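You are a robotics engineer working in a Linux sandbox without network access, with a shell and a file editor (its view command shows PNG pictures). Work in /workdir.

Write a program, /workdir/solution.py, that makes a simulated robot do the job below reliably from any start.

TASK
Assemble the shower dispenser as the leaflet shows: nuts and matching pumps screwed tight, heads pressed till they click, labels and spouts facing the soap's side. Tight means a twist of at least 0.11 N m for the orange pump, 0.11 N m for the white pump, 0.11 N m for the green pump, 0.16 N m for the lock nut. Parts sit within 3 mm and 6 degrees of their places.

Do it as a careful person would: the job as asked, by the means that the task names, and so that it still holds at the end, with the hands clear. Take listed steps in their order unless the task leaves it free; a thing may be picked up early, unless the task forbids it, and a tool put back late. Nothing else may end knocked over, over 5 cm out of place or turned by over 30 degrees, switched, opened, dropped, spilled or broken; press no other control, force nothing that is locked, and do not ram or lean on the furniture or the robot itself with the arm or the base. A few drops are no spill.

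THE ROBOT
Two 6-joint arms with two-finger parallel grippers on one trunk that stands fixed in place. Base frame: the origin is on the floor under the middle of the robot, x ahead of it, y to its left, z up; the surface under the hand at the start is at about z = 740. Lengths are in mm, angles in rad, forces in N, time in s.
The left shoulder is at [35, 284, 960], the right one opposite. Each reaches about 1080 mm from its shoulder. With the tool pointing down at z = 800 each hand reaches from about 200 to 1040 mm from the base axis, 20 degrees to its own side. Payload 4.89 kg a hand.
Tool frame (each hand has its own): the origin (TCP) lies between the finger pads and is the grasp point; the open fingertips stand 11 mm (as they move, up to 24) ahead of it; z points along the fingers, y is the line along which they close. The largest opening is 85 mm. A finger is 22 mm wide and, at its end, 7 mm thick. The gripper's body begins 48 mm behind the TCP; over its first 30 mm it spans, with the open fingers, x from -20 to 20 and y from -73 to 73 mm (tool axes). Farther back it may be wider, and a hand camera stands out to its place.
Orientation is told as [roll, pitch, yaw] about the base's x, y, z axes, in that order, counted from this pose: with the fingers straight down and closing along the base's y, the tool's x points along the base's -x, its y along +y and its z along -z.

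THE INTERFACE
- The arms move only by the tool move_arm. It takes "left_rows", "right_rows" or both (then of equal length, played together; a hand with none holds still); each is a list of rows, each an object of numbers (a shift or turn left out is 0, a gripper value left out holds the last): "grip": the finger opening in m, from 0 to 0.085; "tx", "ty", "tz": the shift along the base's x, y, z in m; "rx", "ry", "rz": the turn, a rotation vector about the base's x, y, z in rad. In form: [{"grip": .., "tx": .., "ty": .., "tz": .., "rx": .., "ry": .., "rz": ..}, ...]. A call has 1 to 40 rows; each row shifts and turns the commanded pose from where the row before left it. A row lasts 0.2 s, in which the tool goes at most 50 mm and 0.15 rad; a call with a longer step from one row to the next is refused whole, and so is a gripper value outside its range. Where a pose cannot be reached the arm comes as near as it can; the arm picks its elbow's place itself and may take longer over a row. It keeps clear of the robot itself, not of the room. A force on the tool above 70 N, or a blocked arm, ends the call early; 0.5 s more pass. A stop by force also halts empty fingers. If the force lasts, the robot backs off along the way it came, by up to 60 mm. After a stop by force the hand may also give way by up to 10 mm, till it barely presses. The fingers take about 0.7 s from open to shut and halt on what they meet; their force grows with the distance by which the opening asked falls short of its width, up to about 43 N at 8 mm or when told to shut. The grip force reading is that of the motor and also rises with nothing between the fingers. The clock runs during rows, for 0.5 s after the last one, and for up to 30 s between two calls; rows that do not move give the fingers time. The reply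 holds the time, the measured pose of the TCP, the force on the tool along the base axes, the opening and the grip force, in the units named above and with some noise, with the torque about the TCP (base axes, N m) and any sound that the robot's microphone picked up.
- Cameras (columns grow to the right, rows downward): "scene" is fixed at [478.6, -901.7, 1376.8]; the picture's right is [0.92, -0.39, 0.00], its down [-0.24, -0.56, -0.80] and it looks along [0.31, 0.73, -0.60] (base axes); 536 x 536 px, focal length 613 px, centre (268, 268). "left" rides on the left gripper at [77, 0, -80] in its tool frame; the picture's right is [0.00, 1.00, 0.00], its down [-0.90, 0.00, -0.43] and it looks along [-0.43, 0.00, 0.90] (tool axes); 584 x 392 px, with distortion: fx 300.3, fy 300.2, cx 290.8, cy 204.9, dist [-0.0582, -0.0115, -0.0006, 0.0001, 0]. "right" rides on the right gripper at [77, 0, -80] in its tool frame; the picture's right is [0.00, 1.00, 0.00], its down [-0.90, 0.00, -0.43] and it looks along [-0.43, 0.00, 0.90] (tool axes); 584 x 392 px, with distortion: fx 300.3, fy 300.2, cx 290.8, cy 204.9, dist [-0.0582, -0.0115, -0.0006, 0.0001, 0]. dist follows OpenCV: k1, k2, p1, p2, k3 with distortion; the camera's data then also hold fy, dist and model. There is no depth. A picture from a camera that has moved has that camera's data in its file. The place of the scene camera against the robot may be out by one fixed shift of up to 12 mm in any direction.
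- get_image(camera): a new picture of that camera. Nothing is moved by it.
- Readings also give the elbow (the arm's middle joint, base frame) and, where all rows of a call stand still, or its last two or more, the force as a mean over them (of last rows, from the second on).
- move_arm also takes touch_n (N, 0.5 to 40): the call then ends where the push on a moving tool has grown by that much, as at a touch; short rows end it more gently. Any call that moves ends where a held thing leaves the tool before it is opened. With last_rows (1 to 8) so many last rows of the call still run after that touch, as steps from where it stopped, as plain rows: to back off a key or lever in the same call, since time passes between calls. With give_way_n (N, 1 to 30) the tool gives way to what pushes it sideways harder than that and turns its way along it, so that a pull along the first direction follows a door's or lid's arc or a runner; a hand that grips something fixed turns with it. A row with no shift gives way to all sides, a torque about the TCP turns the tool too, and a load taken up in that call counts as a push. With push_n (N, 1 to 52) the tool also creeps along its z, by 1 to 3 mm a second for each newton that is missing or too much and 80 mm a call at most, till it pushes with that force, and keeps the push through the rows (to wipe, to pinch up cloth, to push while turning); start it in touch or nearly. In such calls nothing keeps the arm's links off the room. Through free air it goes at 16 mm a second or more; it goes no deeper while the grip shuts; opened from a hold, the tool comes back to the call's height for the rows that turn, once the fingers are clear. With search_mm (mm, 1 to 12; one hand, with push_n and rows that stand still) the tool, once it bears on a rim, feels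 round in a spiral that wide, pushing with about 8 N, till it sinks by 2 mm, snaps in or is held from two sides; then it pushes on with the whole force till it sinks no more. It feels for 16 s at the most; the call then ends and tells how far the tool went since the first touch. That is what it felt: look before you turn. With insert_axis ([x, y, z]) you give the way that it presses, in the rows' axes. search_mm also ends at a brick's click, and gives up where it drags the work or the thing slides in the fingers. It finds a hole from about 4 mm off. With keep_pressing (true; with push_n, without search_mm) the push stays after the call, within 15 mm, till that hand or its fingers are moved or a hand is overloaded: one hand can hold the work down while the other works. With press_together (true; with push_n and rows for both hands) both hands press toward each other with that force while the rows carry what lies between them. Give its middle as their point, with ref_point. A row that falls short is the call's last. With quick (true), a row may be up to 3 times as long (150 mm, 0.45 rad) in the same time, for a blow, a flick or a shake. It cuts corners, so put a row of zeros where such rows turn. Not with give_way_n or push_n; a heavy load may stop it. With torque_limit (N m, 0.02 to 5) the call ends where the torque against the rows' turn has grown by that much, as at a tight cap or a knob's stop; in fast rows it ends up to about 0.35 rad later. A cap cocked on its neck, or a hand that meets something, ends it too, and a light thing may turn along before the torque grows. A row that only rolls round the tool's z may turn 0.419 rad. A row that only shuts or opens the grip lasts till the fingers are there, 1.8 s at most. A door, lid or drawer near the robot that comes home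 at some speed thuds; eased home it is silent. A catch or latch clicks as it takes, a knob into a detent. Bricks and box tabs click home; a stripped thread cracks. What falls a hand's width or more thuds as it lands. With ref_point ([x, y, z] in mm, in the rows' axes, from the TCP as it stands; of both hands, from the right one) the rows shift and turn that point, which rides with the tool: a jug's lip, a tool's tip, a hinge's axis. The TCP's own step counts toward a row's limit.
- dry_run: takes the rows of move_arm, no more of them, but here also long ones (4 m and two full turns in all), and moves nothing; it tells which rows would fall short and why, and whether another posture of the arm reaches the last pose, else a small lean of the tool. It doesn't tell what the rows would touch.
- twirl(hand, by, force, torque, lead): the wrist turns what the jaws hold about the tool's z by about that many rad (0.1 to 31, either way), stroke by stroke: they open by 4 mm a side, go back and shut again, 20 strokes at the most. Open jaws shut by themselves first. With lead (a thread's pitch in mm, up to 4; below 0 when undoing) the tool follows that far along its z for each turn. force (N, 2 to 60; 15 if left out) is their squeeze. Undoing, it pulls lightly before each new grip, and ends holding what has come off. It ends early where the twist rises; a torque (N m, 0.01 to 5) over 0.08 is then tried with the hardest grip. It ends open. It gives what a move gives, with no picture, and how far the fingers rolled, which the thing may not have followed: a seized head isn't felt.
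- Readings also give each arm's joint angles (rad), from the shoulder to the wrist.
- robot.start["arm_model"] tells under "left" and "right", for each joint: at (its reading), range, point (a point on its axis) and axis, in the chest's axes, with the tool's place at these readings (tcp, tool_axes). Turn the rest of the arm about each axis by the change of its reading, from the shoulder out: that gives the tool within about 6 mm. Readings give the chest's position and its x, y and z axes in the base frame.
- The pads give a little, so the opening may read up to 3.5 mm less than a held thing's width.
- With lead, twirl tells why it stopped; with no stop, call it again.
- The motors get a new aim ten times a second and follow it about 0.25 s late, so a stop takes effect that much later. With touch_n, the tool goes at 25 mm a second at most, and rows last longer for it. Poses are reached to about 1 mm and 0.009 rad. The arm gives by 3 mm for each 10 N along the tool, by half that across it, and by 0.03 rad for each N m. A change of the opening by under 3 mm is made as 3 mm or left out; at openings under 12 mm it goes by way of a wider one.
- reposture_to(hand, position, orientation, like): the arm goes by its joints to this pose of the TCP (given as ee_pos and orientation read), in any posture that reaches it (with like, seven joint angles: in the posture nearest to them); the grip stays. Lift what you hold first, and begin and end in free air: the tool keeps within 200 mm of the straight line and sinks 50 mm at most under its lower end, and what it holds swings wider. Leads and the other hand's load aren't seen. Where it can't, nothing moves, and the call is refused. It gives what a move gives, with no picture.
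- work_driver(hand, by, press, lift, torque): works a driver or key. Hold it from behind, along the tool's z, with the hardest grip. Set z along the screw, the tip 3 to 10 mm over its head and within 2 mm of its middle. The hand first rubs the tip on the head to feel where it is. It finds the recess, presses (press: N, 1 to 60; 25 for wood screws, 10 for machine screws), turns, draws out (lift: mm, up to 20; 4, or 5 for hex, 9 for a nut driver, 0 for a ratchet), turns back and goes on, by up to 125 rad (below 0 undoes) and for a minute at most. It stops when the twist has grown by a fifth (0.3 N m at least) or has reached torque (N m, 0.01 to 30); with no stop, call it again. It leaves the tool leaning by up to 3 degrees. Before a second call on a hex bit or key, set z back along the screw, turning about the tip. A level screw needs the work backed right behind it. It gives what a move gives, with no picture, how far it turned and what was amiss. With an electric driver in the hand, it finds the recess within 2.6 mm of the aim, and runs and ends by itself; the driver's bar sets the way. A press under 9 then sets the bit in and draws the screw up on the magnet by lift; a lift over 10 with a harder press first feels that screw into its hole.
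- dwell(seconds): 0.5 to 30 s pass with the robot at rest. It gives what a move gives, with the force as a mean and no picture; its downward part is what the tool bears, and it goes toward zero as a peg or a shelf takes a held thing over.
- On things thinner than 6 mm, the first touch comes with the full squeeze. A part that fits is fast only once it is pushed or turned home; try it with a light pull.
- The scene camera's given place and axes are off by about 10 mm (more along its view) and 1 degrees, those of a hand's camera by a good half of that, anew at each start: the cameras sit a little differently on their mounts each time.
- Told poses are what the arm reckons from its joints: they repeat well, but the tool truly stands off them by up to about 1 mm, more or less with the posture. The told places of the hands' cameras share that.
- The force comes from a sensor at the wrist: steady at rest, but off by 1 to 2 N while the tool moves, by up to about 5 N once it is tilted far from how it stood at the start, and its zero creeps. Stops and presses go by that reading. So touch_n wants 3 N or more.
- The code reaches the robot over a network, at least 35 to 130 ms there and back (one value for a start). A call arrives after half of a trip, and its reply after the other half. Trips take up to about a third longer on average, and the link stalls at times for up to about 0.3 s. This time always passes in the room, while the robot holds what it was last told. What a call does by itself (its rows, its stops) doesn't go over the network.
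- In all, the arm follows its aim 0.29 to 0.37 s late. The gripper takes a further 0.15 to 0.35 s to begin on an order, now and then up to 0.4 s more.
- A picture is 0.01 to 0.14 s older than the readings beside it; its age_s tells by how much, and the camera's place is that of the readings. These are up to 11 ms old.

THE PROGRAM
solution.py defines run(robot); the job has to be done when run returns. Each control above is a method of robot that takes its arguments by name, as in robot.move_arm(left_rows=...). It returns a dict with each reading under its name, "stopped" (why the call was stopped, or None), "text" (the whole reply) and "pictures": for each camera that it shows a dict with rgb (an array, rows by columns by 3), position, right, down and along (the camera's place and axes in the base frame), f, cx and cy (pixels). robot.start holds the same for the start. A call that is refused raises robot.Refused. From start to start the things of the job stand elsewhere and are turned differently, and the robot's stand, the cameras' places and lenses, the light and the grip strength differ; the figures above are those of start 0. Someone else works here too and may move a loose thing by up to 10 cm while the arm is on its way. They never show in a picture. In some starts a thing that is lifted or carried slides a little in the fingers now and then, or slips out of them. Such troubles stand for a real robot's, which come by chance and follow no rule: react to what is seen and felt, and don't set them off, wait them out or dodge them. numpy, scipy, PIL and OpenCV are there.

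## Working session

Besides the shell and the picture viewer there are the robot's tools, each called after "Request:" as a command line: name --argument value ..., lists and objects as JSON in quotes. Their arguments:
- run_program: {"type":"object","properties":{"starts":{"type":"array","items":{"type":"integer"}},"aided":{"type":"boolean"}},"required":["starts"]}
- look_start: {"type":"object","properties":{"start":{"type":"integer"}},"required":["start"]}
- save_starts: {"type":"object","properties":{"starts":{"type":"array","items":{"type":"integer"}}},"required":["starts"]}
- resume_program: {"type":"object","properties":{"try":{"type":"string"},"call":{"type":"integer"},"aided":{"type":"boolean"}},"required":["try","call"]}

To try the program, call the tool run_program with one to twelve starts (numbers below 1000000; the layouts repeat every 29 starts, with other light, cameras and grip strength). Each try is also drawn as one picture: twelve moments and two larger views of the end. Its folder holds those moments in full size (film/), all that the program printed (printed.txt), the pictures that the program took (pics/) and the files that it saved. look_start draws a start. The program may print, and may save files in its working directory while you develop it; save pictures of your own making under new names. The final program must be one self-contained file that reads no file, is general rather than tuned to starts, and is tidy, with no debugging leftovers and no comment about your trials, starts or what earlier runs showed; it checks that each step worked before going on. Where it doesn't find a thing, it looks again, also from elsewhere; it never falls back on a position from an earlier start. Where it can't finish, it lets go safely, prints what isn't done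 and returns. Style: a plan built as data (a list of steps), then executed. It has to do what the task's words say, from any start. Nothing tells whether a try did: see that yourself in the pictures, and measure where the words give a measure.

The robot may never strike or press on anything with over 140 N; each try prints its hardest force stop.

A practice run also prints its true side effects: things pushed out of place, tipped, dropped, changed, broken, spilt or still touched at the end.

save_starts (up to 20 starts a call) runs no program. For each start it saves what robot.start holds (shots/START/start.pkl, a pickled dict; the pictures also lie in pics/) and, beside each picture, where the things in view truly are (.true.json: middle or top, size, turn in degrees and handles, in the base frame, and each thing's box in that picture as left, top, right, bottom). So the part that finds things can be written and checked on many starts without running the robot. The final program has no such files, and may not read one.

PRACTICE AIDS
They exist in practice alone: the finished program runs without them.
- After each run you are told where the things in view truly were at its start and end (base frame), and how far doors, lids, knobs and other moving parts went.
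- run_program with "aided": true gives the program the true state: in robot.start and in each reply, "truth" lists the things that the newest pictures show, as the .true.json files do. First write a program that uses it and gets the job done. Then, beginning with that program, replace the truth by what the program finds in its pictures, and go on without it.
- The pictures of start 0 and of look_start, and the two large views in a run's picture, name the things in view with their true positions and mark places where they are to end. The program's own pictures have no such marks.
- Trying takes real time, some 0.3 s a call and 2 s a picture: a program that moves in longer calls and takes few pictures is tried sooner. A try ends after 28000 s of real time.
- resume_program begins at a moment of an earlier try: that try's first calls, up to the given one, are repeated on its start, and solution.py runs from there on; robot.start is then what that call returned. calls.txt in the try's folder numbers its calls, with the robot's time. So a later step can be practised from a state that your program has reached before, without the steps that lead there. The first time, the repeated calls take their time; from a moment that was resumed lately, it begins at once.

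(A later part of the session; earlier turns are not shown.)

```bash
cd /workdir && sed -n 420,460p src/k_job.py; cat src/h_hand.py src/i_plan.py
```

```text
    def attempt(self, action, *arguments):
        """Does this, and after a mishap looks round and does it again."""
        for number in range(ATTEMPTS):
            try:
                if number:
                    self.empty_hands()
                    self.survey()
                return action(*arguments)
            except Failed as failure:
                print(f"Mishap: {failure}")
        raise Failed("too many mishaps")

    def leave(self):
        """Lets go of everything and takes the hands out of the way."""
        for action in (self.empty_hands, *(partial(self.park, hand) for hand in self.hands)):
            try:
                action()
            except Failed as failure:
                print(f"Mishap: {failure}")


def run(robot):
    job, steps = Job(robot), list(PLAN)
    try:
        job.survey()
        job.attempt(job.make_room)
        while steps:
            job.attempt(getattr(job, steps[0].action), steps[0])
            steps.pop(0)
    except Failed as failure:
        print(f"Giving up ({failure}). Not done: {'; '.join(map(str, steps))}")
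    job.leave()


# ---------------------------------------------------------------- the hands

CAMERA = np.array([77.0, 0.0, -80.0])  # in the tool frame


def gripper_spheres(opening):
    """Spheres (x, y, z, radius) in the tool frame that cover fingers, knuckles, body and camera."""
    inner, tip = opening / 2, fingertip(opening)
    half = [(x * (0.85 if z < 5 else 1), inner + 3.5, tip - z, 3.6)
            for x in (-7.5, -2.5, 2.5, 7.5) for z in (3.6, 8.5, 15, 22, 29, 36)]
    half += [(0, inner + 7, tip - 14, 7), (0, inner + 8, tip - 24, 8), (0, inner + 10, tip - 34, 10),
             (0, inner + 14, tip - 46, 17), (0, 45 + inner / 4, -64, 23), (0, 26, -68, 23), (0, 44, -90, 25)]
    middle = [(0, 0, -69, 22), (0, 0, -105, 44), (0, 0, -135, 44), (-42, 0, -104, 27), (-42, 0, -128, 27),
              (85, 0, -92, 30), (58, 0, -112, 20)]
    return np.array(half + [(x, -y, z, r) for x, y, z, r in half] + middle)


class Link:
    """The robot, with the newest value of each of its readings."""

    def __init__(self, robot):
        self.robot, self.readings = robot, dict(robot.start)

    def call(self, control, **arguments):
        try:
            reply = getattr(self.robot, control)(**arguments)
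        except self.robot.Refused as refusal:
            raise Failed(f"{control} was refused: {refusal}") from refusal
        self.readings.update(reply)
        return reply


class Load:
    """A thing in the fingers."""

    def __init__(self, thing, grasp, hold, view):
        self.thing, self.grasp = thing, grasp
        self.origin = thing.pose  # where it was taken from
        self.hold = self.first_hold = hold  # its pose in the tool frame
        self.first_seen = self.seen(view, hold)

    def seen(self, view, guess):
        """The pose in the tool frame at which the thing shows."""
        frame = view.tool @ shift(z=fingertip(view.opening) - 6)
        spread = (2.5, 0.3, 2.5, 0.005, 0.07, 0.005)
        pose, share = fit_edges(self.thing.kind.shape, view.tool @ guess, [view], spread, (), frame)
        note("  seen", self.thing.kind.name, (inverse(view.tool) @ pose - guess)[:3, 3].round(2), rotation_between(guess, inverse(view.tool) @ pose).round(3), round(share, 2))
        return inverse(view.tool) @ pose

    def follow(self, view):
        """Notes a slide in the fingers, by comparing the thing with how it showed at first."""
        slide = self.seen(view, self.hold @ inverse(self.first_hold) @ self.first_seen) @ inverse(self.first_seen)
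        points = carry(self.first_hold, self.thing.kind.shape.points)
        slid = np.linalg.norm(carry(slide, points) - points, axis=1).mean() > 1.2
        self.hold = slide @ self.first_hold if slid else self.first_hold


class Hand:
    def __init__(self, link, name):
        self.link, self.name = link, name
        self.side = 1 if name == "left" else -1
        self.arm = Kinematics(link.readings["arm_model"][name], np.array(link.readings["chest position"]))
        self.mount = np.eye(4)  # the error of the camera's told place on the hand
        self.aim = self.pose  # the commanded pose, from which rows count
        self.load = None

    @property
    def pose(self):
        pose = shift(*self.link.readings[self.name + "_ee_pos"])
        angles = self.link.readings[self.name + "_orientation"]
        pose[:3, :3] = Rotation.from_euler("xyz", angles).as_matrix() @ DOWN[:3, :3]
        return pose

    @property
    def opening(self):
        return float(np.clip(self.link.readings[self.name + "_gripper_width"], 0, 86))

    @property
    def force(self):
        return np.array(self.link.readings[self.name + "_wrist_force"])

    def spheres(self, poses, opening):
        """Spheres that cover hand and arm at each of these poses, and which poses are within reach."""
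        poses = np.asarray(poses).reshape(-1, 4, 4)
        joints, fine = self.arm.joints(poses)
        centres, radii = self.arm.bulk(joints)
        arm = np.concatenate([centres, np.broadcast_to(radii[:, None] + 8, (*centres.shape[:2], 1))], 2)
        return np.concatenate([carry_spheres(poses, gripper_spheres(opening)), arm], 1), fine

    def rows(self, rows, **options):
        """Plays these rows and returns the last reply, which tells if they were stopped."""
        for first in range(0, len(rows), 40):
            reply = self.link.call("move_arm", **{self.name + "_rows": rows[first:first + 40]}, **options)
            if reply["stopped"]:
                break
        astray = distance(self.aim, self.pose) > 3 or np.linalg.norm(rotation_between(self.aim, self.pose)) > 0.03
        if reply["stopped"] or astray:
            self.aim = self.pose
        return reply

    def follow(self, poses, grip=None, rest=2, **options):
        """Goes through these poses, a row each, and stays for `rest` rows."""
        rows = []
        for pose in poses:
            step = np.r_[(pose - self.aim)[:3, 3] / 1000, rotation_between(self.aim, pose)]
            rows.append(dict(zip(("tx", "ty", "tz", "rx", "ry", "rz"), step.tolist())))
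            self.aim = pose
        rows += [{"tz": 0.0}] * rest
        if grip is not None:
            rows[0] = {**rows[0], "grip": grip / 1000}
        return self.rows(rows, **options)

    def move(self, poses, grip=None, rest=2):
        """Goes through these poses in free air."""
        reply = self.follow(poses, grip, rest)
        if reply["stopped"]:
            raise Failed(reply["stopped"])
        self.aim = between(self.aim, self.pose, 0.3)

    def feel(self, goal, force, step=5.0):
        """Goes straight toward the goal till something pushes back with that force. Tells if something did."""
        start = self.aim
        reply = self.follow(line(start, goal, step), rest=0, touch_n=force)
        if reply["stopped"] and "row's line" in reply["stopped"]:
            way = (goal - start)[:3, 3]
            self.aim = between(start, goal, (self.pose - start)[:3, 3] @ way / (way @ way))
        note("feel", reply["stopped"] and reply["stopped"][:60], (self.pose - goal)[:3, 3].round(2), self.force)
        return bool(reply["stopped"])

    def search(self, force, width):
        """Feels round for an opening below the held thing and presses it in."""
        reply = self.rows([{"tz": 0.0}] * 3, push_n=force, search_mm=width, insert_axis=[0, 0, -1])
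        note("search", [v for k, v in reply.items() if "first touch" in k], (reply["stopped"] or "")[30:70], self.force)
        self.aim = self.pose

    def twirl(self, by, torque, lead):
        """Screws what is between the fingers down. Returns why that stopped early, or None."""
        reply = self.link.call("twirl", hand=self.name, by=by, force=15, torque=torque, lead=lead)
        self.aim = self.pose
        return reply["stopped"]

    def grip(self, opening):
        return self.rows([{"grip": min(opening, OPEN) / 1000}])

    def push(self, force):
        """Pushes along the tool with this force. Tells if something snapped in."""
        reply = self.rows([{"tz": 0.0}] * 4, push_n=force)
        note("push", force, self.pose[:3, 3], self.force, reply.get("heard"))
        self.aim = self.pose
        return "snap" in str(reply.get("heard"))

    def look(self):
        """A new view. A thing in the fingers is measured in it and then masked out."""
        picture = self.link.call("get_image", camera=self.name)["pictures"][self.name]
        view = View(picture, self.pose, self.opening, self.mount)
        if self.load:
            self.load.follow(view)
            view.free &= ~view.cover(self.load.thing.kind.shape.solids, view.tool @ self.load.hold)
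        return view


# ---------------------------------------------------------------- choosing paths and grasps

STANDOFF = 65.0  # from how far the fingers go straight at a thing
RISE = 25.0  # how far a thing is lifted straight up


def route(world, hand, goal, opening=0.0, room=-1.0):
    """The lowest clear path to the goal: up, across and down. None if there is none, or too little room there."""
    start, arm, load = hand.aim, hand.arm, hand.load

    def gaps(poses):
        spheres, fine = hand.spheres(poses, max(opening, hand.opening))
        if load:
            spheres = np.concatenate([spheres, carry_spheres(poses @ load.hold, load.thing.kind.shape.spheres)], 1)
        return np.where(fine, np.minimum(world.gaps(spheres), heights(spheres)), -np.inf)

    def climb(pose, level):
        return [arm.within_reach(step) for step in line(pose, shift(z=max(level - pose[2, 3], 0)) @ pose, 15)]

    ends = gaps(np.array([arm.within_reach(start), goal]))
    if ends[1] < room:
        return None
    least_up, least_down = np.minimum(ends - 1, 3)
    sideways = [turn(z=angle)[:3, 0] * 50 for angle in np.radians(range(0, 360, 45))]
    for aside in [np.zeros(3), -50 * start[:3, 2], *sideways]:
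        out = line(start, shift(*aside) @ start, 10) if aside.any() else [arm.within_reach(start)]
        for rise in (0, 30, 60, 90, 120, 160, 200, 260):
            level = min(start[2, 3], goal[2, 3]) + rise
            up, down = out + climb(out[-1], level), [goal] + climb(goal, level)
            across = arm.sweep(up[-1], down[-1])
            if (gaps(np.array(up[-1:] + across)).min() > 18 and gaps(np.array(up)).min() > least_up
                    and gaps(np.array(down)).min() > least_down):
                return up + up[-1:] + across + down[::-1]
    return None


def tool_pose(x, y, z, yaw=0.0, pitch=0.0):
    return shift(x, y, z) @ turn(z=yaw) @ turn(y=pitch) @ DOWN


def vantages(world, point, outward):
    """Poses of the tool from which its camera sees the point on a face that looks this way, the best first."""
    found = []
    for away, yaw, pitch in itertools.product((210, 290), np.radians(range(0, 360, 30)), (-0.3, 0, 0.3, 0.6)):
        camera = tool_pose(*point, yaw, pitch) @ shift(*-away * unit([-0.35, 0, 0.94]))
        facing = unit(camera[:3, 3] - point) @ outward
        if facing > 0.3 and unhidden(camera[:3, 3], np.array([point]), world.bodies())[0]:
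            found.append((away / 500 + abs(facing - 0.65), camera @ shift(*-CAMERA)))
    return [pose for _, pose in sorted(found, key=lambda pair: pair[0])]


@dataclass(eq=False)
class Way:
    """Which hand takes a thing how, and to which pose."""
    hand: Hand
    grasp: Grasp
    goal: np.ndarray


def possible(costs):
    return bool(np.isfinite(costs).any())


def cheapest(hands, thing, costs, poses):
    """The way that costs least, or None."""
    pose, hand, grasp = np.unravel_index(costs.argmin(), costs.shape)
    return Way(hands[hand], thing.kind.grasps[grasp], poses[pose]) if possible(costs) else None


def tilts_of(poses):
    return np.arccos(np.clip(-poses[..., 2, 2], -1, 1))


def alike(kind, pose):
    return np.array([pose @ turn(z=2 * np.pi * step / kind.turns) for step in range(kind.turns)])


def grasp_costs(world, hands, thing, poses, rise, least_room, most_tilt, wanted=True):
    """What it costs to hold the thing, by pose, hand and grasp; infinite where it can't be done.

    The hand needs room to come straight at the thing, to close or open, and to rise with it.
    """
    grasps = thing.kind.grasps
    tools = np.array(poses)[:, None] @ np.array([grasp.pose for grasp in grasps])
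    widths = np.array([grasp.width for grasp in grasps])
    costs = np.full((len(poses), len(hands), len(grasps)), np.inf)
    wanted = np.broadcast_to(wanted, costs.shape)
    for (number, hand), sample in itertools.product(enumerate(hands), {g.width: g for g in grasps}.values()):
        chosen = wanted[:, number] & (widths == sample.width) & (tilts_of(tools) < most_tilt)
        chosen &= abs(tools[..., 2, 1]) < 0.3
        room = np.full(chosen.shape, np.inf)
        stations = [(shift(z=up) @ tools, sample.width) for up in (0, rise, rise / 2)]
        stations += [(tools @ shift(z=-back), sample.wide) for back in np.linspace(0, STANDOFF, 4)]
        for station, opening in stations:
            if chosen.any():
                spheres, fine = hand.spheres(station[chosen], opening)
                fine &= heights(spheres) > 1.2
                gaps = np.full(len(fine), -1.0)
                gaps[fine] = world.gaps(spheres[fine], thing)
                room[chosen] = np.minimum(room[chosen], gaps)
                chosen &= room > least_room
        roll = hand.arm.joints(tools[chosen])[0][:, 5]
        costs[:, number][chosen] = tilts_of(tools[chosen]) ** 2 + 0.01 * roll ** 2 + 2 / (0.5 + room[chosen])
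    return costs + [grasp.cost for grasp in grasps]


def taking_costs(world, hands, thing):
    """The costs of taking the thing from where it lies. Nothing may lie over it."""
    lifted = np.array([shift(z=up) @ thing.pose for up in np.linspace(0, RISE, 6)])
    gaps = world.gaps(carry_spheres(lifted, thing.kind.shape.spheres), thing)
    free = thing.seat is not None or gaps.min() > min(gaps[0] - 2.5, 3)
    return grasp_costs(world, hands, thing, [thing.pose], RISE, 0.3, 1.1, free)


def seating_costs(world, hands, thing, seat):
    """The costs of setting the thing on each of the poses that are as good as this seat."""
    kind = thing.kind
    poses = shift(z=kind.perch + kind.drop) @ alike(kind, seat)
    return grasp_costs(world, hands, thing, poses, kind.entry, 0.3, kind.lean, [grasp.seats for grasp in kind.grasps])


def upright_way(world, hands, thing):
    """The best way to hold a mounted thing along its axis."""
    poses = alike(thing.kind, thing.pose)
    return cheapest(hands, thing, grasp_costs(world, hands, thing, poses, 0, 0.3, 0.02), poses)


def free_spots(world, hands, thing):
    """Places on the table with room round them, those first that both hands reach with ease."""
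    hull = ConvexHull(world.table)
    axes = [np.arange(low, high, 20) for low, high in zip(hull.min_bound, hull.max_bound)]
    spots = np.stack(np.meshgrid(*axes), -1).reshape(-1, 2)
    spots = spots[(spots @ hull.equations[:, :2].T + hull.equations[:, 2]).max(1) < -15]
    radius = thing.kind.shape.high[1] + 20
    room = world.gaps(np.array([[(x, y, TABLE + z, radius) for z in (10, 60)] for x, y in spots]), thing)
    reach = np.max([np.linalg.norm(spots - hand.arm.base[:2], axis=1) for hand in hands], 0)
    chosen = []
    for spot in spots[room > 0][np.argsort((reach - 4 * room)[room > 0])]:
        if all(np.linalg.norm(spot - other) > 35 for other in chosen):
            chosen.append(spot)
    return chosen[:30]


def stopover(world, hands, thing, taking, onward=None):
    """A way to a free spot on the table from which the thing can be taken on.

    `taking` and `onward` are the costs of each hand and grasp before and after the stopover.
    """
    kind = thing.kind
    rest = kind.rests[-1 if kind.name == "bar" else 0]
    onward = np.zeros(taking.shape) if onward is None else onward
    for spot in free_spots(world, hands, thing) if possible(taking) else ():
        poses = np.array([shift(*spot, TABLE) @ turn(z=np.radians(yaw)) @ rest for yaw in range(0, 360, 30)])
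        clear = world.gaps(carry_spheres(poses, kind.shape.spheres), thing) > 15
        wanted = clear[:, None, None] & (np.isfinite(taking) | np.isfinite(onward))
        halting = grasp_costs(world, hands, thing, poses, RISE, 4, 1.1, wanted)
        way = cheapest(hands, thing, taking + halting + (halting + onward).min((1, 2), keepdims=True), poses)
        if way:
            return way
    return None


def fewest(things, enough):
    """The first smallest set of up to two of these things that is enough, or None."""
    sets = (group for size in range(3) for group in itertools.combinations(things, size))
    return next((list(group) for group in sets if enough(group)), None)


def hinderers(world, thing, point, costs):
    """The loose things round the point that have to go for the costs to be finite; None if that won't help."""
    near = sorted((other for other in world.loose() if other is not thing and np.linalg.norm(other.middle - point) < 200),
                  key=lambda other: np.linalg.norm(other.middle - point))
    if not possible(costs(world.changed(without=near))):
        return None
    return fewest(near, lambda group: possible(costs(world.changed(without=group))))
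```

```bash
cd /workdir && cat src/a_geom.py src/c_solid.py src/e_view.py
```

```text
"""Assembles the shower dispenser of the leaflet with two arms and their hand cameras.

Lengths are in mm, angles in rad, forces in N. A pose is a 4 x 4 matrix in the base frame.
"""
import itertools
from dataclasses import dataclass, replace
from functools import partial

import cv2
import numpy as np
from scipy import ndimage
from scipy.optimize import least_squares
from scipy.spatial import ConvexHull
from scipy.spatial.transform import Rotation

HANDS = ("left", "right")
TABLE = 740.0
OPEN = 85.0
UP = np.array([0.0, 0.0, 1.0])


class Failed(Exception):
    """A step did not work."""


# ---------------------------------------------------------------- poses

def shift(x=0.0, y=0.0, z=0.0):
    pose = np.eye(4)
    pose[:3, 3] = x, y, z
    return pose


def turn(x=0.0, y=0.0, z=0.0):
    """The pose that turns by the rotation vector (x, y, z)."""
    pose = np.eye(4)
    pose[:3, :3] = cv2.Rodrigues(np.array([x, y, z], float))[0]
    return pose


def inverse(pose):
    result = np.eye(4)
    result[:3, :3] = pose[:3, :3].T
    result[:3, 3] = -pose[:3, :3].T @ pose[:3, 3]
    return result


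def carry(pose, points):
    return np.asarray(points, float) @ pose[:3, :3].T + pose[:3, 3]


def carry_spheres(poses, spheres):
    """The spheres (x, y, z, radius) at each of these poses."""
    poses = np.asarray(poses).reshape(-1, 4, 4)
    centres = spheres[:, :3] @ poses[:, :3, :3].transpose(0, 2, 1) + poses[:, None, :3, 3]
    return np.concatenate([centres, np.broadcast_to(spheres[:, 3:], (*centres.shape[:2], 1))], 2)


def rotation_between(start, end):
    return Rotation.from_matrix(end[:3, :3] @ start[:3, :3].T).as_rotvec()


def distance(a, b):
    return float(np.linalg.norm(a[:3, 3] - b[:3, 3]))


def yaw_of(pose):
    return float(np.arctan2(pose[1, 0], pose[0, 0]))


def wrap(angle):
    return (angle + np.pi) % (2 * np.pi) - np.pi


def unit(vectors):
    vectors = np.asarray(vectors, float)
    return vectors / np.maximum(np.linalg.norm(vectors, axis=-1, keepdims=True), 1e-9)


def between(start, end, share):
    pose = turn(*rotation_between(start, end) * share) @ start
    pose[:3, 3] = start[:3, 3] + (end - start)[:3, 3] * share
    return pose


def line(start, end, step=20.0, angle=0.1):
    """Poses along the straight line from start (left out) to end."""
    count = int(max(distance(start, end) / step, np.linalg.norm(rotation_between(start, end)) / angle)) + 1
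    return [between(start, end, number / count) for number in range(1, count + 1)]


DOWN = turn(y=np.pi)  # the tool at orientation [0, 0, 0]


# ---------------------------------------------------------------- shapes

FAR = 25.0  # larger gaps are all alike


def outline(length, width, corner, z, x=0.0, y=0.0):
    """A closed rectangle with round corners, level at height z."""
    points = []
    for quarter, (sx, sy) in enumerate(((1, 1), (-1, 1), (-1, -1), (1, -1))):
        for angle in (quarter + np.linspace(0, 1, 7 if corner else 1)) * np.pi / 2:
            points.append((x + sx * (length / 2 - corner) + corner * np.cos(angle),
                           y + sy * (width / 2 - corner) + corner * np.sin(angle), z))
    return np.array(points + points[:1])


def ring(diameter, z, x=0.0, y=0.0):
    return outline(diameter, diameter, diameter / 2, z, x, y)


class Solid:
    """An upright block with round corners and, by `edge`, a rounded top and bottom."""

    def __init__(self, length, width, bottom, top, corner=0.0, edge=0.0, x=0.0, y=0.0, colour=None, traced=True,
                 blends=False):
        self.middle = np.array([x, y, (bottom + top) / 2])
        self.half = np.array([length, width, top - bottom]) / 2
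        self.corner, self.colour = corner, colour
        self.traced = traced  # its outline shows as an edge
        self.blends = blends  # it looks like the table, and things may lie on it
        layers = []
        for angle in np.linspace(0, np.pi / 2, 4 if edge else 1):
            inset, rise = edge * (1 - np.cos(angle)), edge * (1 - np.sin(angle))
            for z in (bottom + rise, top - rise):
                layers.append(outline(length - 2 * inset, width - 2 * inset, max(corner - inset, 0), z, x, y))
        self.points = np.unique(np.vstack(layers).round(4), axis=0)
        self.faces = np.unique(ConvexHull(self.points).equations.round(3), axis=0)

    def gap(self, points):
        """The signed distance of points, given in the solid's frame."""
        def outside(a, b):
            return np.hypot(a.clip(0), b.clip(0)) + np.maximum(a, b).clip(max=0)

        x, y, z = np.moveaxis(abs(points - self.middle) - self.half, -1, 0)
        return outside(outside(x + self.corner, y + self.corner) - self.corner, z)

    def samples(self):
        """Points that fill the solid evenly."""
        axes = [np.linspace(-half, half, int(half / 7) + 2) for half in self.half]
        grid = np.stack(np.meshgrid(*axes), -1).reshape(-1, 3)
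        return self.middle + grid - unit(grid * (1, 1, 0)) * self.gap(self.middle + grid).clip(0)[:, None]

    def hides(self, eye, points):
        """Which points lie behind or inside this solid as seen from the eye."""
        rays = points - eye
        radius = np.linalg.norm(self.half)
        near = np.flatnonzero(np.linalg.norm(np.cross(unit(rays), self.middle - eye), axis=1) < radius)
        hidden = np.zeros(len(points), bool)
        if len(near):
            speed = rays[near] @ self.faces[:, :3].T
            speed[abs(speed) < 1e-9] = 1e-9
            time = -(self.faces[:, :3] @ eye + self.faces[:, 3] + 0.35) / speed
            enter = np.where(speed < 0, time, 0).max(1)
            hidden[near] = enter < np.where(speed > 0, time, 1).min(1).clip(max=1)
        return hidden


def cylinder(diameter, bottom, top, **more):
    return Solid(diameter, diameter, bottom, top, corner=diameter / 2, **more)


class Shape:
    """Solids, and the curves on them that show as edges besides their outlines."""

    def __init__(self, solids, curves=()):
        self.solids, self.curves = solids, curves
        corners = np.vstack([solid.points for solid in solids])
        self.low, self.high = corners.min(0), corners.max(0)
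        self.middle = (self.low + self.high) / 2
        self.points = np.vstack([solid.samples() for solid in solids])
        self.spheres = np.pad(self.points, ((0, 0), (0, 1)))

    def gaps(self, pose, spheres):
        """How far each sphere is from the shape at this pose; FAR where it is nowhere near."""
        gaps = np.full(len(spheres), FAR)
        corners = carry(pose, list(itertools.product(*zip(self.low, self.high))))
        near = np.arange(len(spheres))
        for axis in (1, 0, 2):
            at, reach = spheres[near, axis], spheres[near, 3] + FAR
            near = near[(at > corners[:, axis].min() - reach) & (at < corners[:, axis].max() + reach)]
        if len(near):
            local = carry(inverse(pose), spheres[near, :3])
            gaps[near] = np.min([solid.gap(local) for solid in self.solids], 0) - spheres[near, 3]
        return gaps


# ---------------------------------------------------------------- pictures

EDGE_WEIGHT = 0.3  # neighbouring edge points err alike, so each counts for less than one


def fingertip(opening):
    """How far the fingertips stand ahead of the TCP at this opening."""
    return np.sqrt(57.5 ** 2 - (opening / 2 - 5.5) ** 2) - 33.0


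def finger_hulls(opening):
    """Convex pieces of both fingers in the tool frame."""
    inner, tip = opening / 2, fingertip(opening)
    pieces = [[(11, inner, tip), (11, inner + 7, tip), (11, inner, tip - 38), (11, inner + 7, tip - 38)],
              [(8, inner + 7, tip - 3), (8, inner + 14, tip - 14), (8, inner + 7, tip - 40), (8, inner + 18, tip - 40)],
              [(20, inner + 2, tip - 40), (20, inner + 18, tip - 35), (20, 76, -46), (20, 76, -80), (20, 10, -80)]]
    return [np.array([(sx * x, sy * y, z) for x, y, z in piece for sx in (1, -1)])
            for piece in pieces for sy in (1, -1)]


class View:
    """A picture from a hand camera. `mount` corrects the camera's told place on the hand."""

    def __init__(self, picture, tool, opening, mount):
        self.rgb = picture["rgb"]
        self.smooth = cv2.GaussianBlur(self.rgb.astype(np.float32), (0, 0), 0.7)
        self.size = np.array(self.rgb.shape[1::-1])
        self.focal = np.array([picture["f"], picture.get("fy", picture["f"])])
        self.centre = np.array([picture["cx"], picture["cy"]]) - 0.5
        self.lens = np.array(picture.get("dist", np.zeros(5)), float)
        self.told = shift(*picture["position"])
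        axes = np.stack([picture[axis] for axis in ("right", "down", "along")], 1)
        self.told[:3, :3] = Rotation.from_matrix(axes).as_matrix()
        self.tool, self.opening = tool, opening
        self.wood = None  # the table's colour in this camera
        self.remount(mount)

    def remount(self, mount):
        self.pose = self.told @ mount
        self.eye = self.pose[:3, 3]
        fingers = np.zeros(self.rgb.shape[:2], np.uint8)
        for hull in finger_hulls(self.opening):
            dense = (hull[:, None] + (hull[None] - hull[:, None]) * np.linspace(0, 1, 9)[:, None, None, None])
            pixels = self.project(carry(self.tool, dense.reshape(-1, 3)))
            cv2.fillConvexPoly(fingers, cv2.convexHull(pixels.round().astype(np.int32)), 1)
        self.free = cv2.dilate(fingers, np.ones((7, 7), np.uint8)) == 0
        self.free[[0, 1, -2, -1]] = self.free[:, [0, 1, -2, -1]] = False

    def cover(self, solids, pose):
        """The pixels that these solids take up, with a margin."""
        covered = np.zeros(self.free.shape, np.uint8)
        for solid in solids:
            cv2.fillConvexPoly(covered, cv2.convexHull(self.project(carry(pose, solid.points)).round().astype(np.int32)), 1)
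        return cv2.dilate(covered, np.ones((5, 5), np.uint8)) > 0

    def project(self, points, pose=None):
        pose = self.pose if pose is None else pose
        local = (points - pose[:3, 3]) @ pose[:3, :3]
        flat = local[..., :2] / np.maximum(local[..., 2:], 1.0)
        x, y = np.moveaxis(flat / np.maximum(np.linalg.norm(flat, axis=-1, keepdims=True) / 1.6, 1), -1, 0)
        k1, k2, p1, p2, k3 = self.lens
        square = x * x + y * y
        gain = 1 + square * (k1 + square * (k2 + square * k3))
        bent = np.stack([x * gain + 2 * p1 * x * y + p2 * (square + 2 * x * x),
                         y * gain + 2 * p2 * x * y + p1 * (square + 2 * y * y)], -1)
        return bent * self.focal + self.centre

    def rays(self, pixels):
        """Directions through these pixels in the camera's frame."""
        bent = ((np.asarray(pixels, float) - self.centre) / self.focal).reshape(-1, 1, 2)
        flat = cv2.undistortPoints(bent, np.eye(3), self.lens).reshape(-1, 2)
        return np.c_[flat, np.ones(len(flat))]

    def index(self, pixels):
        """Rows and columns of these pixels; those outside fall on the border, which is never free."""
        whole = np.clip(pixels.round().astype(int), 0, self.size - 1)
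        return whole[..., 1], whole[..., 0]

    def contrast(self, pixels, normals, offsets, image=None):
        """How sharply the colour changes along each normal, at these offsets from each pixel."""
        image = self.smooth if image is None else image
        along = pixels[:, None] + normals[:, None] * offsets[None, :, None]
        tangents = normals[:, None, ::-1] * (1, -1)
        change = 0
        for side, sign in itertools.product((-1, 0, 1), (-1, 1)):
            at = (along + side * tangents + sign * 0.7 * normals[:, None]).astype(np.float32)
            change = change + sign * cv2.remap(image, at, None, cv2.INTER_CUBIC, borderMode=cv2.BORDER_REPLICATE)
        return np.linalg.norm(change, axis=-1) / 4.2


def trace(view, shape, pose, spacing=3.0):
    """Points along the edges that the shape would show, and the edges' directions there."""
    curves = [carry(pose, curve) for curve in shape.curves]
    for solid in shape.solids:
        if solid.traced:
            points = carry(pose, solid.points)
            local = (points - view.eye) @ view.pose[:3, :3]
            flat = local[:, :2] / np.maximum(local[:, 2:], 1.0)
            order = cv2.convexHull(flat.astype(np.float32), returnPoints=False).ravel()
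            curves.append(points[np.r_[order, order[0]]])
    points, directions = [], []
    for curve in curves:
        steps = np.diff(curve, axis=0)
        rays = unit(curve - view.eye)
        run = np.r_[0, np.cumsum(np.linalg.norm(np.diff(rays, axis=0), axis=1) * view.focal[0] + 1e-9)]
        stations = np.arange(spacing / 2, run[-1], spacing)
        piece = np.searchsorted(run, stations) - 1
        points.append(curve[piece] + steps[piece] * ((stations - run[piece]) / np.diff(run)[piece])[:, None])
        directions.append(unit(steps[piece]))
    return np.vstack(points), np.vstack(directions)


def unhidden(eye, points, bodies):
    """Which points none of these (shape, pose) pairs hides from the eye."""
    seen = np.ones(len(points), bool)
    for shape, pose in bodies:
        back = inverse(pose)
        local_eye, local = carry(back, eye), carry(back, points)
        for solid in shape.solids:
            seen[seen] = ~solid.hides(local_eye, local[seen])
    return seen


def in_sight(view, points, bodies):
    """Which points are in the picture and hidden neither by the fingers nor by these bodies."""
    seen = view.free[view.index(view.project(points))]
    seen[seen] = unhidden(view.eye, points[seen], bodies)
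    return seen


def normals_of(view, points, directions):
    tangents = unit(view.project(points + 0.2 * directions) - view.project(points - 0.2 * directions))
    return tangents[:, ::-1] * (1, -1)


def peaks_of(contrast, offsets):
    """Places and weights of the local maxima in each row; the weight is 0 elsewhere."""
    before, here, after = contrast[:, :-2], contrast[:, 1:-1], contrast[:, 2:]
    peak = (here >= before) & (here > after) & (here > 3.0)
    bend = np.minimum(before - 2 * here + after, -1e-6)
    places = offsets[1:-1] + np.clip((before - after) / (2 * bend), -0.5, 0.5) * (offsets[1] - offsets[0])
    return places, peak * here / (here + 12.0)


def best_step(slope, places, weights, offsets, so_far, search):
    """The change of pose that brings most edge points onto peaks, and the share of points that it brings there.

    `slope` tells by how many pixels each point moves for each part of the change.
    """
    rows, starts = np.arange(len(slope)), np.zeros((1, slope.shape[1]))

    def pulls(step, width):
        return weights * np.exp(-0.5 * ((places - (slope @ step)[:, None]) / width) ** 2)

    def refined(step):
        for width in (1.3, 1.0, 1.0, 0.8, 0.7, 0.7):
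            pull = pulls(step, width)
            best = pull.argmax(1)
            weighted = slope * pull[rows, best][:, None] * EDGE_WEIGHT
            step = np.linalg.solve(weighted.T @ slope + np.eye(len(step)), weighted.T @ places[rows, best] - so_far)
        return step

    if search:
        profile = ndimage.gaussian_filter1d(ndimage.maximum_filter1d(weights, 3), 1.5, mode="constant")
        tries = np.vstack([starts, np.random.default_rng(0).normal(size=(1500, slope.shape[1]))])
        some = rows[::len(rows) // 800 + 1]
        columns = ((tries @ slope[some].T - offsets[1]) * 2).round().astype(int).clip(0, profile.shape[1] - 1)
        starts = np.vstack([starts, tries[np.argsort(-profile[some, columns].sum(1))[:8]]])
    step = max(map(refined, starts),
               key=lambda step: EDGE_WEIGHT * pulls(step, 0.7).max(1).sum() - ((so_far + step) ** 2).sum() / 2)
    return step, float((pulls(step, 1.0) > 0.6 * weights.clip(0.3)).any(1).mean())


def fit_edges(shape, pose, views, spread, others=(), frame=None):
    """Lays the shape's edges on those in the pictures.

    `spread` tells how far the pose may be off: three shifts and three turns about the axes of `frame`
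    (the base's at the shape's origin if left out). Returns the pose and the share of edges that were found.
    """
    spread = np.array(spread, float)
    loose = np.flatnonzero(spread)
    frame = shift(*pose[:3, 3]) if frame is None else frame
    total = np.zeros(len(loose))
    start, share = pose, 0.0

    def moved(amounts):
        full = np.zeros(6)
        full[loose] = amounts * spread[loose]
        return frame @ shift(*full[:3]) @ turn(*full[3:]) @ inverse(frame)

    for reach, search in ((16, True), (4, False), (3, False)):
        offsets = np.arange(-reach, reach + 0.1, 0.5)
        slopes, contrasts = [], []
        for view in views:
            points, directions = trace(view, shape, pose)
            seen = in_sight(view, points, [(shape, pose), *others])
            if seen.sum() < 6:
                continue
            points, directions = points[seen], directions[seen]
            pixels, normals = view.project(points), normals_of(view, points, directions)
            slopes.append(np.stack([((view.project(carry(moved(0.01 * e), points)) - pixels) * normals).sum(1) * 100
                                    for e in np.eye(len(loose))], 1))
            contrasts.append(view.contrast(pixels, normals, offsets))
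        if not slopes:
            return pose, 0.0
        step, share = best_step(np.vstack(slopes), *peaks_of(np.vstack(contrasts), offsets), offsets, total, search)
        total += step
        pose = moved(total) @ start
    return pose, share
```

```bash
cd /workdir && cat src/g_z_find.py src/b_kin.py; cat dev/offline.py dev/x4.py dev/ed.py dev/show.py
```

```text
# ---------------------------------------------------------------- finding things

CELL = 2.5
WORK_AREA = ((540, 1220), (-800, 560))


def ramp(values, low, high):
    return np.clip((values - low) / (high - low), 0, 1)


def plane(area, height=0.0, cell=CELL):
    x, y = np.meshgrid(*(np.arange(low, high + cell / 2, cell) for low, high in area), indexing="ij")
    return np.stack([x, y, np.full_like(x, TABLE + height)], -1)


def table_colour(views):
    """The table's colour as it would show if no channel were overexposed."""
    points = plane(((700, 950), (-500, 300)), cell=5)
    pixels = 1 + np.vstack([view.smooth[at][view.free[at]] for view in views for at in [view.index(view.project(points))]])
    wooden = pixels[pixels[:, 0] > 1.25 * pixels[:, 2]]
    sound = wooden[wooden[:, 0] <= max(250, np.percentile(wooden[:, 0], 10))]
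    return np.median(sound / sound[:, 1:2], 0) * np.median(wooden[:, 1])


def tints(pixels, wood):
    """How well these pixels match each named colour, judged against the colour of the table."""
    light = np.log((pixels + 8) / (wood + 8))
    red, blue = light[..., 0] - light[..., 1] + 0.19, light[..., 2] - light[..., 1] - 0.27
    level, pale = light.mean(-1), ramp(blue, -0.19, -0.1)
    tinted = pale * ramp(-pixels.min(-1), -245, -232)
    pink, teal = tinted * ramp(red + 0.7 * blue, 0.04, 0.1), tinted * ramp(-red, 0.05, 0.13)
    grey = pale * (1 - pink) * (1 - teal)
    return {"orange": ramp(red, 0.29, 0.41), "green": (1 - pale) * ramp(-red, 0.05, 0.17), "pink": pink, "teal": teal,
            "steel": grey, "white": grey * ramp(level, -0.5, -0.15), "black": pale * ramp(-level, 0.2, 0.55)}


def creases(view):
    """Where the brightness changes sharply."""
    light = np.log(view.smooth.mean(2) + 20)
    return ramp(np.hypot(*np.gradient(light)), 0.01, 0.06)


def nearest(views, point, bodies):
    """The few views that show the point largest."""
    views = [view for view in views if in_sight(view, np.array([point]), bodies)[0]]
    return sorted(views, key=lambda view: np.linalg.norm(view.eye - point))[:4]


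class Finder:
    """Finds things on the table in a set of views. What is known already is masked out."""

    def __init__(self, views, world, area=WORK_AREA):
        self.views, self.world, self.area = views, world, area
        self.maps = [{name: (255 * values).astype(np.uint8)
                      for name, values in {**tints(view.smooth, view.wood), "creased": creases(view)}.items()}
                     for view in views]
        self.unexplained = [view.free.copy() for view in views]
        for thing in world.placed():
            self.mask(thing)

    def mask(self, thing):
        for view, unexplained in zip(self.views, self.unexplained):
            unexplained &= ~view.cover([solid for solid in thing.kind.shape.solids if not solid.blends], thing.pose)

    def votes(self, height, colours):
        """For each cell of a level plane, the share of the views in which it has each of these colours."""
        points = plane(self.area, height).astype(np.float32)
        total, count = np.zeros((len(colours), *points.shape[:2]), np.float32), 0.02
        for view, maps, unexplained in zip(self.views, self.maps, self.unexplained):
            at = view.index(view.project(points, view.pose.astype(np.float32)))
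            weight = unexplained[at] * (300 / np.linalg.norm(points - view.eye, axis=-1)) ** 3
            total += [weight * np.max([maps[name][at] for name in colour.split()], 0) / 255 for colour in colours]
            count = count + weight
        return dict(zip(colours, (total / count).astype(np.float32)))

    def guesses(self, kind, rest, number):
        """The poses at which the colours best match a thing that lies so, and how well."""
        solids = [solid for solid in kind.shape.solids if solid.colour]
        parts = set()
        for solid in solids:
            heights = carry(rest, solid.points)[:, 2]
            levels = (heights.min() + 5, heights.max() - 4) if np.ptp(heights) > 40 else (heights.mean(),)
            parts |= {(3 * round(level / 3), solid.colour) for level in levels}
        votes = {height: self.votes(height, [c for h, c in parts if h == height]) for height in dict(parts)}
        radius = CELL * (np.linalg.norm(carry(rest, kind.shape.points)[:, :2], axis=1).max() // CELL + 5)
        span = 2 * np.pi / (1 if abs(rest[2, 2]) < 0.9 else 4 if kind.labelled else kind.turns)
        yaws = np.linspace(0, span, int(span * radius / 8) + 1, endpoint=False)
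        scores = 1
        for height, colour in parts:
            layers = []
            for yaw in yaws:
                local = carry(inverse(shift(z=TABLE) @ turn(z=yaw) @ rest), plane([(-radius, radius)] * 2, height))
                gaps = np.array([solid.gap(local) for solid in solids])
                gap = gaps[[solid.colour == colour for solid in solids]].min(0)
                inside, around = gap < 1, (gaps.min(0) > 3) & (gap < 11)
                kernel = inside / max(inside.sum(), 1) - around / max(around.sum(), 1)
                layers.append(cv2.filter2D(votes[height][colour], -1, kernel.astype(np.float32)))
            scores = scores * (np.array(layers).clip(0) + 0.01) ** (1 / len(parts))
        points = plane(self.area)
        scores *= (points[..., 0] < self.world.wall_at(points[..., 1]) - 18) & (points[..., 1] > self.world.side)
        found = []
        for _ in range(number):
            turned, *cell = np.unravel_index(scores.argmax(), scores.shape)
            place = points[tuple(cell)]
            found.append((scores.max(), shift(*place) @ turn(z=yaws[turned]) @ rest))
            alike = abs((yaws - yaws[turned] + span / 2) % span - span / 2) < 0.4 + 4 / radius
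            scores[alike[:, None, None] & (np.linalg.norm(points - place, axis=-1) < 15)] = 0
        return found

    def match(self, kind, rests):
        """The share of edges found for the best match of this kind, and its pose."""
        guesses = sorted((guess for rest in rests for guess in self.guesses(kind, rest, 6)), key=lambda g: -g[0])
        best, result = 0.0, (0.0, None)
        for score, pose in guesses:
            if score > max(0.1, 0.6 * guesses[0][0]) and result[0] < 0.88:
                bodies = self.world.bodies()
                pose, share = kind.fit(pose, nearest(self.views, carry(pose, kind.shape.middle), bodies), 5.0, bodies)
                note("  guess", kind.name, pose[:3, 3].round(), round(score, 2), round(share, 2))
                if share + score / 2 > best:
                    best, result = share + score / 2, (share, pose)
        return result

    def find(self, things, fallen=False):
        """Gives these things the poses at which they show, the clearest first."""
        for doubt in (0.0, 0.15):
            for thing in [thing for thing in things if thing.pose is None]:
                kind = thing.kind
                share, pose = self.match(kind, kind.rests if fallen else kind.rests[:1])
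                if share > kind.clear - doubt:
                    self.world.place(thing, pose)
                    self.mask(thing)

    def bounds(self):
        """Where the pale stands at the back begin, for each y, and where the pale side table begins."""
        grey = (self.votes(0, ["steel"])["steel"] > 0.4).astype(np.uint8)
        grey = cv2.morphologyEx(grey, cv2.MORPH_CLOSE, np.ones((3, 3), np.uint8))
        wide, deep = (cv2.morphologyEx(grey, cv2.MORPH_OPEN, np.ones(size, np.uint8)) > 0 for size in ((9, 61), (91, 9)))
        x, y, _ = np.moveaxis(plane(self.area), -1, 0)
        rack = self.world.rack.pose[:3, 3]
        side = y[deep & (x < rack[0]) & (y < rack[1] - 200)].max(initial=-np.inf)
        front = np.where(wide & (x > rack[0] + 90) & (y > side + 20), x, np.inf).min(0)
        stands = np.isfinite(front)
        front = np.interp(y[0], y[0, stands], front[stands]) if stands.any() else x[-1]
        return (y[0], ndimage.minimum_filter1d(front, 33)), side


def label_evidence(thing, views, bodies):
    """For each side of a bottle, how much darker its middle is than its upper rim; nan where no view shows it."""
    spots = np.array([(x, -24.3, z) for z in (92, 70, 60, 50, 40, 30) for x in (-13, -10, 10, 13)])
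    evidence = np.full(4, np.nan)
    for side in range(4):
        pose = thing.pose @ turn(z=side * np.pi / 2)
        points, differences = carry(pose, spots), []
        for view in views:
            seen = in_sight(view, points, bodies)
            if unit(view.eye - points[0]) @ -pose[:3, 1] > 0.25 and seen[:4].sum() > 1 and seen[4:].sum() > 7:
                light = np.log(view.smooth[view.index(view.project(points))].max(1) + 15)
                differences.append(np.median(light[:4][seen[:4]]) - np.median(light[4:][seen[4:]]))
        if differences:
            evidence[side] = np.median(differences)
    return evidence


# ---------------------------------------------------------------- the arms' kinematics

class Kinematics:
    """One arm with its elbow up. Its joints: heading, shoulder, elbow, pitch, swing, roll."""

    def __init__(self, model, chest):
        points = np.array(model["point"]) + chest
        lateral = unit(model["axis"][1])
        self.base = points[0]
        self.offset = (points[5] - points[0]) @ lateral
        self.upper_offset = (points[1] - points[0]) @ lateral
        self.fore_offset = (points[3] - points[0]) @ lateral
        self.upper = np.linalg.norm(np.cross(points[3] - points[1], lateral))
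        self.fore = np.linalg.norm(np.cross(points[4] - points[3], lateral))
        wrist = np.array(model["axis"][5])
        self.link = abs((points[6] - points[5]) @ wrist)
        self.hand = np.linalg.norm(np.cross(np.array(model["tcp"]) + chest - points[5], wrist))
        self.roll_limit = model["range"][6][1] - 0.08

    def joints(self, poses):
        """Joint angles for a stack of tool poses, and which poses are well within reach."""
        poses = np.asarray(poses).reshape(-1, 4, 4)
        along = poses[:, :3, 2]
        wrist = poses[:, :3, 3] - self.hand * along - self.base
        radius = np.sqrt(np.maximum(wrist[:, 0] ** 2 + wrist[:, 1] ** 2 - self.offset ** 2, 1.0))
        heading = np.arctan2(wrist[:, 1], wrist[:, 0]) - np.arctan2(self.offset, radius)
        forward, lateral = self._plane(heading)
        link = unit(np.cross(along, lateral))
        pitch = np.arctan2(link[:, 2], (link * forward).sum(1))
        swing = np.arcsin(np.clip((along * lateral).sum(1), -1, 1))
        out, up = radius - self.link * np.cos(pitch), wrist[:, 2] - self.link * np.sin(pitch)
        cosine = (out ** 2 + up ** 2 - self.upper ** 2 - self.fore ** 2) / (2 * self.upper * self.fore)
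        elbow = np.arccos(np.clip(cosine, -1, 1))
        shoulder = np.arctan2(out, up) - np.arctan2(self.fore * np.sin(elbow),
                                                    self.upper + self.fore * np.cos(elbow))
        roll = np.arctan2((poses[:, :3, 1] * link).sum(1), -(poses[:, :3, 0] * link).sum(1))
        fine = ((elbow > 0.22) & (elbow < 2.65) & (abs(swing) < 1.15) & (abs(roll) < self.roll_limit)
                & (pitch > -1.0) & (pitch < 1.5))
        return np.stack([heading, shoulder, elbow, pitch, swing, roll], 1), fine

    def poses(self, joints):
        return self._chain(joints)[0]

    def within_reach(self, pose):
        """The pose, rolled back and drawn toward the arm's base as far as it takes."""
        roll = self.joints(pose)[0][0, 5]
        pose = pose @ turn(z=np.clip(roll, 0.02 - self.roll_limit, self.roll_limit - 0.02) - roll)
        inward = unit((self.base - pose[:3, 3]) * (1, 1, 0))
        tries = [shift(*inward * step) @ pose for step in range(0, 200, 4)]
        return tries[self.joints(tries)[1].argmax()]

    def sweep(self, start, end):
        """Poses from start (left out) to end, a row apart, along which all joints turn evenly."""
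        ends = self.joints([start, end])[0]
        path = self.poses(np.linspace(*ends, 41))
        moves = np.linalg.norm(np.diff(path[:, :3, 3], axis=0), axis=1)
        turns = [np.linalg.norm(rotation_between(a, b)) for a, b in zip(path, path[1:])]
        count = int(np.ceil(40 * max(moves.max() / 40, max(turns) / 0.135)))
        return list(self.poses(np.linspace(*ends, max(count, 1) + 1))[1:-1]) + [end]

    def bulk(self, joints):
        """Spheres that cover the arm from shoulder to flange: centres per posture, and radii."""
        _, ends = self._chain(joints)
        centres, radii = [], []
        for start, end, radius, count in ends:
            for share in np.linspace(0, 1, count):
                centres.append(start + (end - start) * share)
                radii.append(radius)
        return np.stack(centres, 1), np.array(radii)

    @staticmethod
    def _plane(heading):
        cos, sin, zero = np.cos(heading), np.sin(heading), np.zeros_like(heading)
        return np.stack([cos, sin, zero], 1), np.stack([-sin, cos, zero], 1)

    def _chain(self, joints):
        heading, shoulder, elbow, pitch, swing, roll = np.asarray(joints).reshape(-1, 6).T
        forward, lateral = self._plane(heading)

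        def sloped(angle):
            return forward * np.sin(angle)[:, None] + UP * np.cos(angle)[:, None]

        knee = self.base + self.upper * sloped(shoulder)
        tip = knee + self.fore * sloped(shoulder + elbow)
        link = sloped(np.pi / 2 - pitch)
        wrist = tip + self.offset * lateral + self.link * link
        along = np.cross(lateral, link) * np.cos(swing)[:, None] + lateral * np.sin(swing)[:, None]
        side = np.cross(link, along)
        poses = np.tile(np.eye(4), (len(heading), 1, 1))
        poses[:, :3, 1] = side * np.cos(roll)[:, None] + link * np.sin(roll)[:, None]
        poses[:, :3, 2] = along
        poses[:, :3, 0] = np.cross(poses[:, :3, 1], along)
        poses[:, :3, 3] = wrist + self.hand * along
        inward = np.sign(self.offset) * lateral
        upper, fore, outer = (lateral * o for o in (self.upper_offset, self.fore_offset, self.offset))
        return poses, [(self.base + upper, knee + upper, 62, 7), (knee + fore, tip + fore, 48, 8),
                       (tip + fore - 25 * inward, tip + outer, 46, 4),
                       (tip + outer - 25 * link, wrist, 46, 4), (wrist - 25 * along, wrist + 100 * along, 45, 5)]
exec(open('/workdir/dev/common.py').read());exec(src(*'abcdefghijklm'))
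exec(open('/workdir/dev/ortho.py').read());exec(open('/workdir/dev/truth.py').read())
np.set_printoptions(suppress=True,linewidth=170,precision=2)
class Rb:
    def __init__(s,n=0): s.start=pickle.load(open(f'/workdir/shots/{n}/start.pkl','rb'))
def survey_data(run):
    d=pickle.load(open(run+'/data.pkl','rb'));V=[]
    cache=run+'/mounts.pkl';M=pickle.load(open(cache,'rb')) if os.path.exists(cache) else {}
    for h in HANDS:
        ss=[s for s in d['store'] if s['hand']==h]
        vs=[View({**s['pic'],'rgb':cv2.imdecode(s['pic']['rgb'],1)},s['tool'],s['opening'],np.eye(4)) for s in ss]
        if h not in M: M[h]=calibrate(vs)
        for v in vs: v.remount(M[h]);v.hand=h
        w=table_colour(vs)
        for v in vs: v.wood=w
        V+=vs
    pickle.dump(M,open(cache,'wb'))
    T=d['things'];return V,list(T.values() if isinstance(T,dict) else T)
def saved_world(run):
    st=pickle.load(open(run+'/world.pkl','rb'))
    W=World([Thing(KINDS[k],p,s) for k,p,s in st['things']],st['table'],st['wall'])
    b=W.named('bar')[0];W.things.append(Thing(KINDS['bar rest'],shift(*b.pose[:2,3],TABLE)@turn(z=yaw_of(b.pose))))
    return W
def R(x): return glob.glob(f'/workdir/runs/{x}*')[0]
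def lv(run,n):
    d=pickle.load(open(f'{run}/v{int(n):04d}.pkl','rb'));v=View({**d['pic'],'rgb':cv2.imdecode(d['pic']['rgb'],1)},d['tool'],d['opening'],d['mount']);v.d=d
    v.items=[(KINDS[k].shape,p) for k,p in d['things']];v.names=[k for k,p in d['things']]
    return v
exec(open('/workdir/dev/offline.py').read())
run=R('024');ims=[]
for n in (285,288,290,324,329,362,365,367):
    v=lv(run,n);sh,P=v.items[-1]
    frame=v.tool@shift(z=fingertip(v.opening)-6)
    Q,s=fit_edges(sh,P,[v],(2.5,0.3,2.5,0.005,0.07,0.15),(),frame);print(n,(inverse(P)@Q)[:3,3],np.degrees(yaw_of(inverse(P)@Q)).round(1),round(s,2))
    ims.append(overlay(v,[(sh,Q)],3))
for a,b in ((298,300),(336,338),(375,377)):
    vs=[lv(run,a),lv(run,b)];v=vs[0];i=[i for i,(k,it) in enumerate(zip(v.names,v.items)) if k=='head' and it[1][2,3]>800];i=min(i,key=lambda i:distance(v.items[i][1],v.tool))
    sh,P=v.items[i];P=shift(z=-6)@P
    Q,s=fit_edges(sh,P,vs,(1.5,1.5,2.5,.01,.01,.15),[x for j,x in enumerate(v.items) if j!=i]);print(a,(inverse(P)@Q)[:3,3],np.degrees(yaw_of(inverse(P)@Q)).round(1),round(s,2))
    ims+=[overlay(w,[(sh,Q)],4) for w in vs]
sheet(ims)
def sub(f,a,b):
    f='/workdir/src/'+f;s=open(f).read(); assert s.count(a)==1,(f,a,s.count(a)); open(f,'w').write(s.replace(a,b))
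def cut(f,a,z,b):
    """replace from marker a up to (not including) marker z"""
    f='/workdir/src/'+f;s=open(f).read(); assert s.count(a)==1,(f,a,s.count(a)); i=s.index(a);j=s.index(z,i+1) if z else len(s); open(f,'w').write(s[:i]+b+s[j:])
exec(open('/workdir/dev/offline.py').read())
run=R(sys.argv[1]);ims=[];k=float(os.environ.get('K',1.6))
for n in sys.argv[2:]:
    raw=n.endswith('r');v=lv(run,n.rstrip('r'))
    im=cv2.resize(v.rgb[::-1,::-1,::-1],None,fx=k,fy=k,interpolation=cv2.INTER_CUBIC) if raw or not v.items else overlay(v,v.items,k,crop=False)
    im=np.ascontiguousarray(im);cv2.putText(im,n,(5,20),0,0.7,(0,0,255),2);ims.append(im)
sheet(ims)
```

```bash
cd /workdir && cat dev/ortho.py | head -60; grep -n "head" runs/024_start0/log.txt | head -80; ls runs | tail -8
```

```text
def ortho(v,P,z,x0,x1,y0,y1,k=8,axis='z',grid=10):
    xs=np.arange(x0,x1,1/k);ys=np.arange(y1,y0,-1/k);X,Y=np.meshgrid(xs,ys);Z=np.full_like(X,z)
    pts=np.stack({'z':(X,Y,Z),'y':(X,Z,Y),'x':(Z,X,Y)}[axis],-1)
    uv=v.project(carry(P,pts)).astype(np.float32);im=cv2.remap(v.rgb[:,:,::-1],uv,None,cv2.INTER_CUBIC)
    im=np.ascontiguousarray(im)
    for x in range(int(np.ceil(x0/grid)*grid),int(x1),grid):
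        for y in range(int(np.ceil(y0/grid)*grid),int(y1),grid): cv2.circle(im,(int(round((x-x0)*k)),int(round((y1-y)*k))),1,(0,0,255),-1)
        cv2.putText(im,str(x),(int((x-x0)*k)-8,12),0,0.4,(255,0,0),1)
    for y in range(int(np.ceil(y0/grid)*grid),int(y1),grid): cv2.putText(im,str(y),(0,int((y1-y)*k)+4),0,0.4,(255,0,0),1)
    return im
74:[276 1156s] ===== press press the head at x = -72 mm of the rack
75:[276 1156s] take head left tilts 0.0 0.0 width 23.8 to [804. -30. 885.]
76:[281 1171s] measure head 2 [-0.01  0.04  0.  ] [0.   0.   0.01] 0.93
78:[284 1177s] gripped head 23.5 [-0.4 -1.   0.2] [ 0.03 -0.01 -0.26]
79:[285 1177s]   seen head [-1.08 -0.06 -0.14] [ 0. -0. -0.] 0.8
80:[288 1186s]   seen head [ 0.74 -0.1   0.7 ] [0. 0. 0.] 0.75
81:[290 1189s]   seen head [ 0.73 -0.02  0.44] [0. 0. 0.] 0.75
91:[300 1207s] inspect head 2 [-0.08 -0.27 -1.74] [-0.    0.   -0.02] 0.75
92:[300 1207s] ===== press press the head at x = 0 mm of the rack
93:[300 1207s] take head left tilts 0.26 0.26 width 23.8 to [628. -16. 740.]
94:[304 1215s] measure head 2 [ 0.1  -0.64  0.  ] [ 0.    0.   -0.01] 0.98
96:[307 1220s] gripped head 23.5 [-0.5 -0.9 -0.2] [ 0.36 -0.53  0.1 ]
97:[308 1220s]   seen head [-0.08  0.05  0.21] [-0.    0.01 -0.  ] 0.72
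98:[311 1230s]   seen head [-0.19 -0.   -0.01] [-0.   -0.01 -0.  ] 0.81
100:[315 1237s] take head right tilts 0.0 0.0 width 23.8 to [ 813. -101.  885.]
101:[320 1254s] measure head 2 [ 0.41 -0.58  0.  ] [0. 0. 0.] 0.93
103:[323 1260s] gripped head 23.5 [-0.2 -0.5  2.2] [-0.24  0.33 -1.06]
104:[324 1260s]   seen head [-0.28 -0.09  0.52] [-0.   -0.01 -0.  ] 0.83
105:[327 1267s]   seen head [-0.04 -0.26  0.38] [ 0.   -0.01 -0.  ] 0.85
106:[329 1270s]   seen head [-0.13 -0.15  0.19] [ 0.   -0.01 -0.  ] 0.78
115:[338 1285s] inspect head 2 [ 0.67 -0.38 -1.6 ] [-0.    0.    0.02] 0.87
116:[338 1285s] ===== press press the head at x = 72 mm of the rack
117:[338 1285s] take head right tilts 0.26 0.26 width 23.8 to [628. -16. 740.]
118:[342 1296s] measure head 2 [-0.15  0.04  0.  ] [0.   0.   0.01] 1.0
120:[345 1302s] gripped head 23.5 [ 0.3 -0.1  0.7] [-0.04  0.39 -0.02]
121:[346 1302s]   seen head [-0.21 -0.   -0.62] [-0.   -0.01  0.  ] 0.76
122:[350 1315s]   seen head [-1.13  0.07  0.2 ] [-0. -0. -0.] 0.88
124:[354 1323s] take head right tilts 0.0 0.0 width 23.8 to [ 822. -172.  885.]
125:[358 1330s] measure head 2 [ 1.9 -0.4  0. ] [0.   0.   0.23] 0.93
127:[361 1337s] gripped head 24.1 [ 0.3 -0.2 -0.2] [ 0.25  0.04 -0.66]
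128:[362 1337s]   seen head [ 1.12 -0.02  0.24] [-0.  0. -0.] 0.72
129:[365 1346s]   seen head [0.   0.08 0.21] [-0.   -0.01  0.  ] 0.65
130:[367 1349s]   seen head [-0.23 -0.04  0.1 ] [-0.   -0.01  0.  ] 0.66
140:[377 1366s] inspect head 2 [-1.17 -0.67 -1.51] [-0.    0.   -0.01] 0.64
021_start111
021_start112
021_start113
021_start114
021_start115
022_start0
023_start0
024_start0
```

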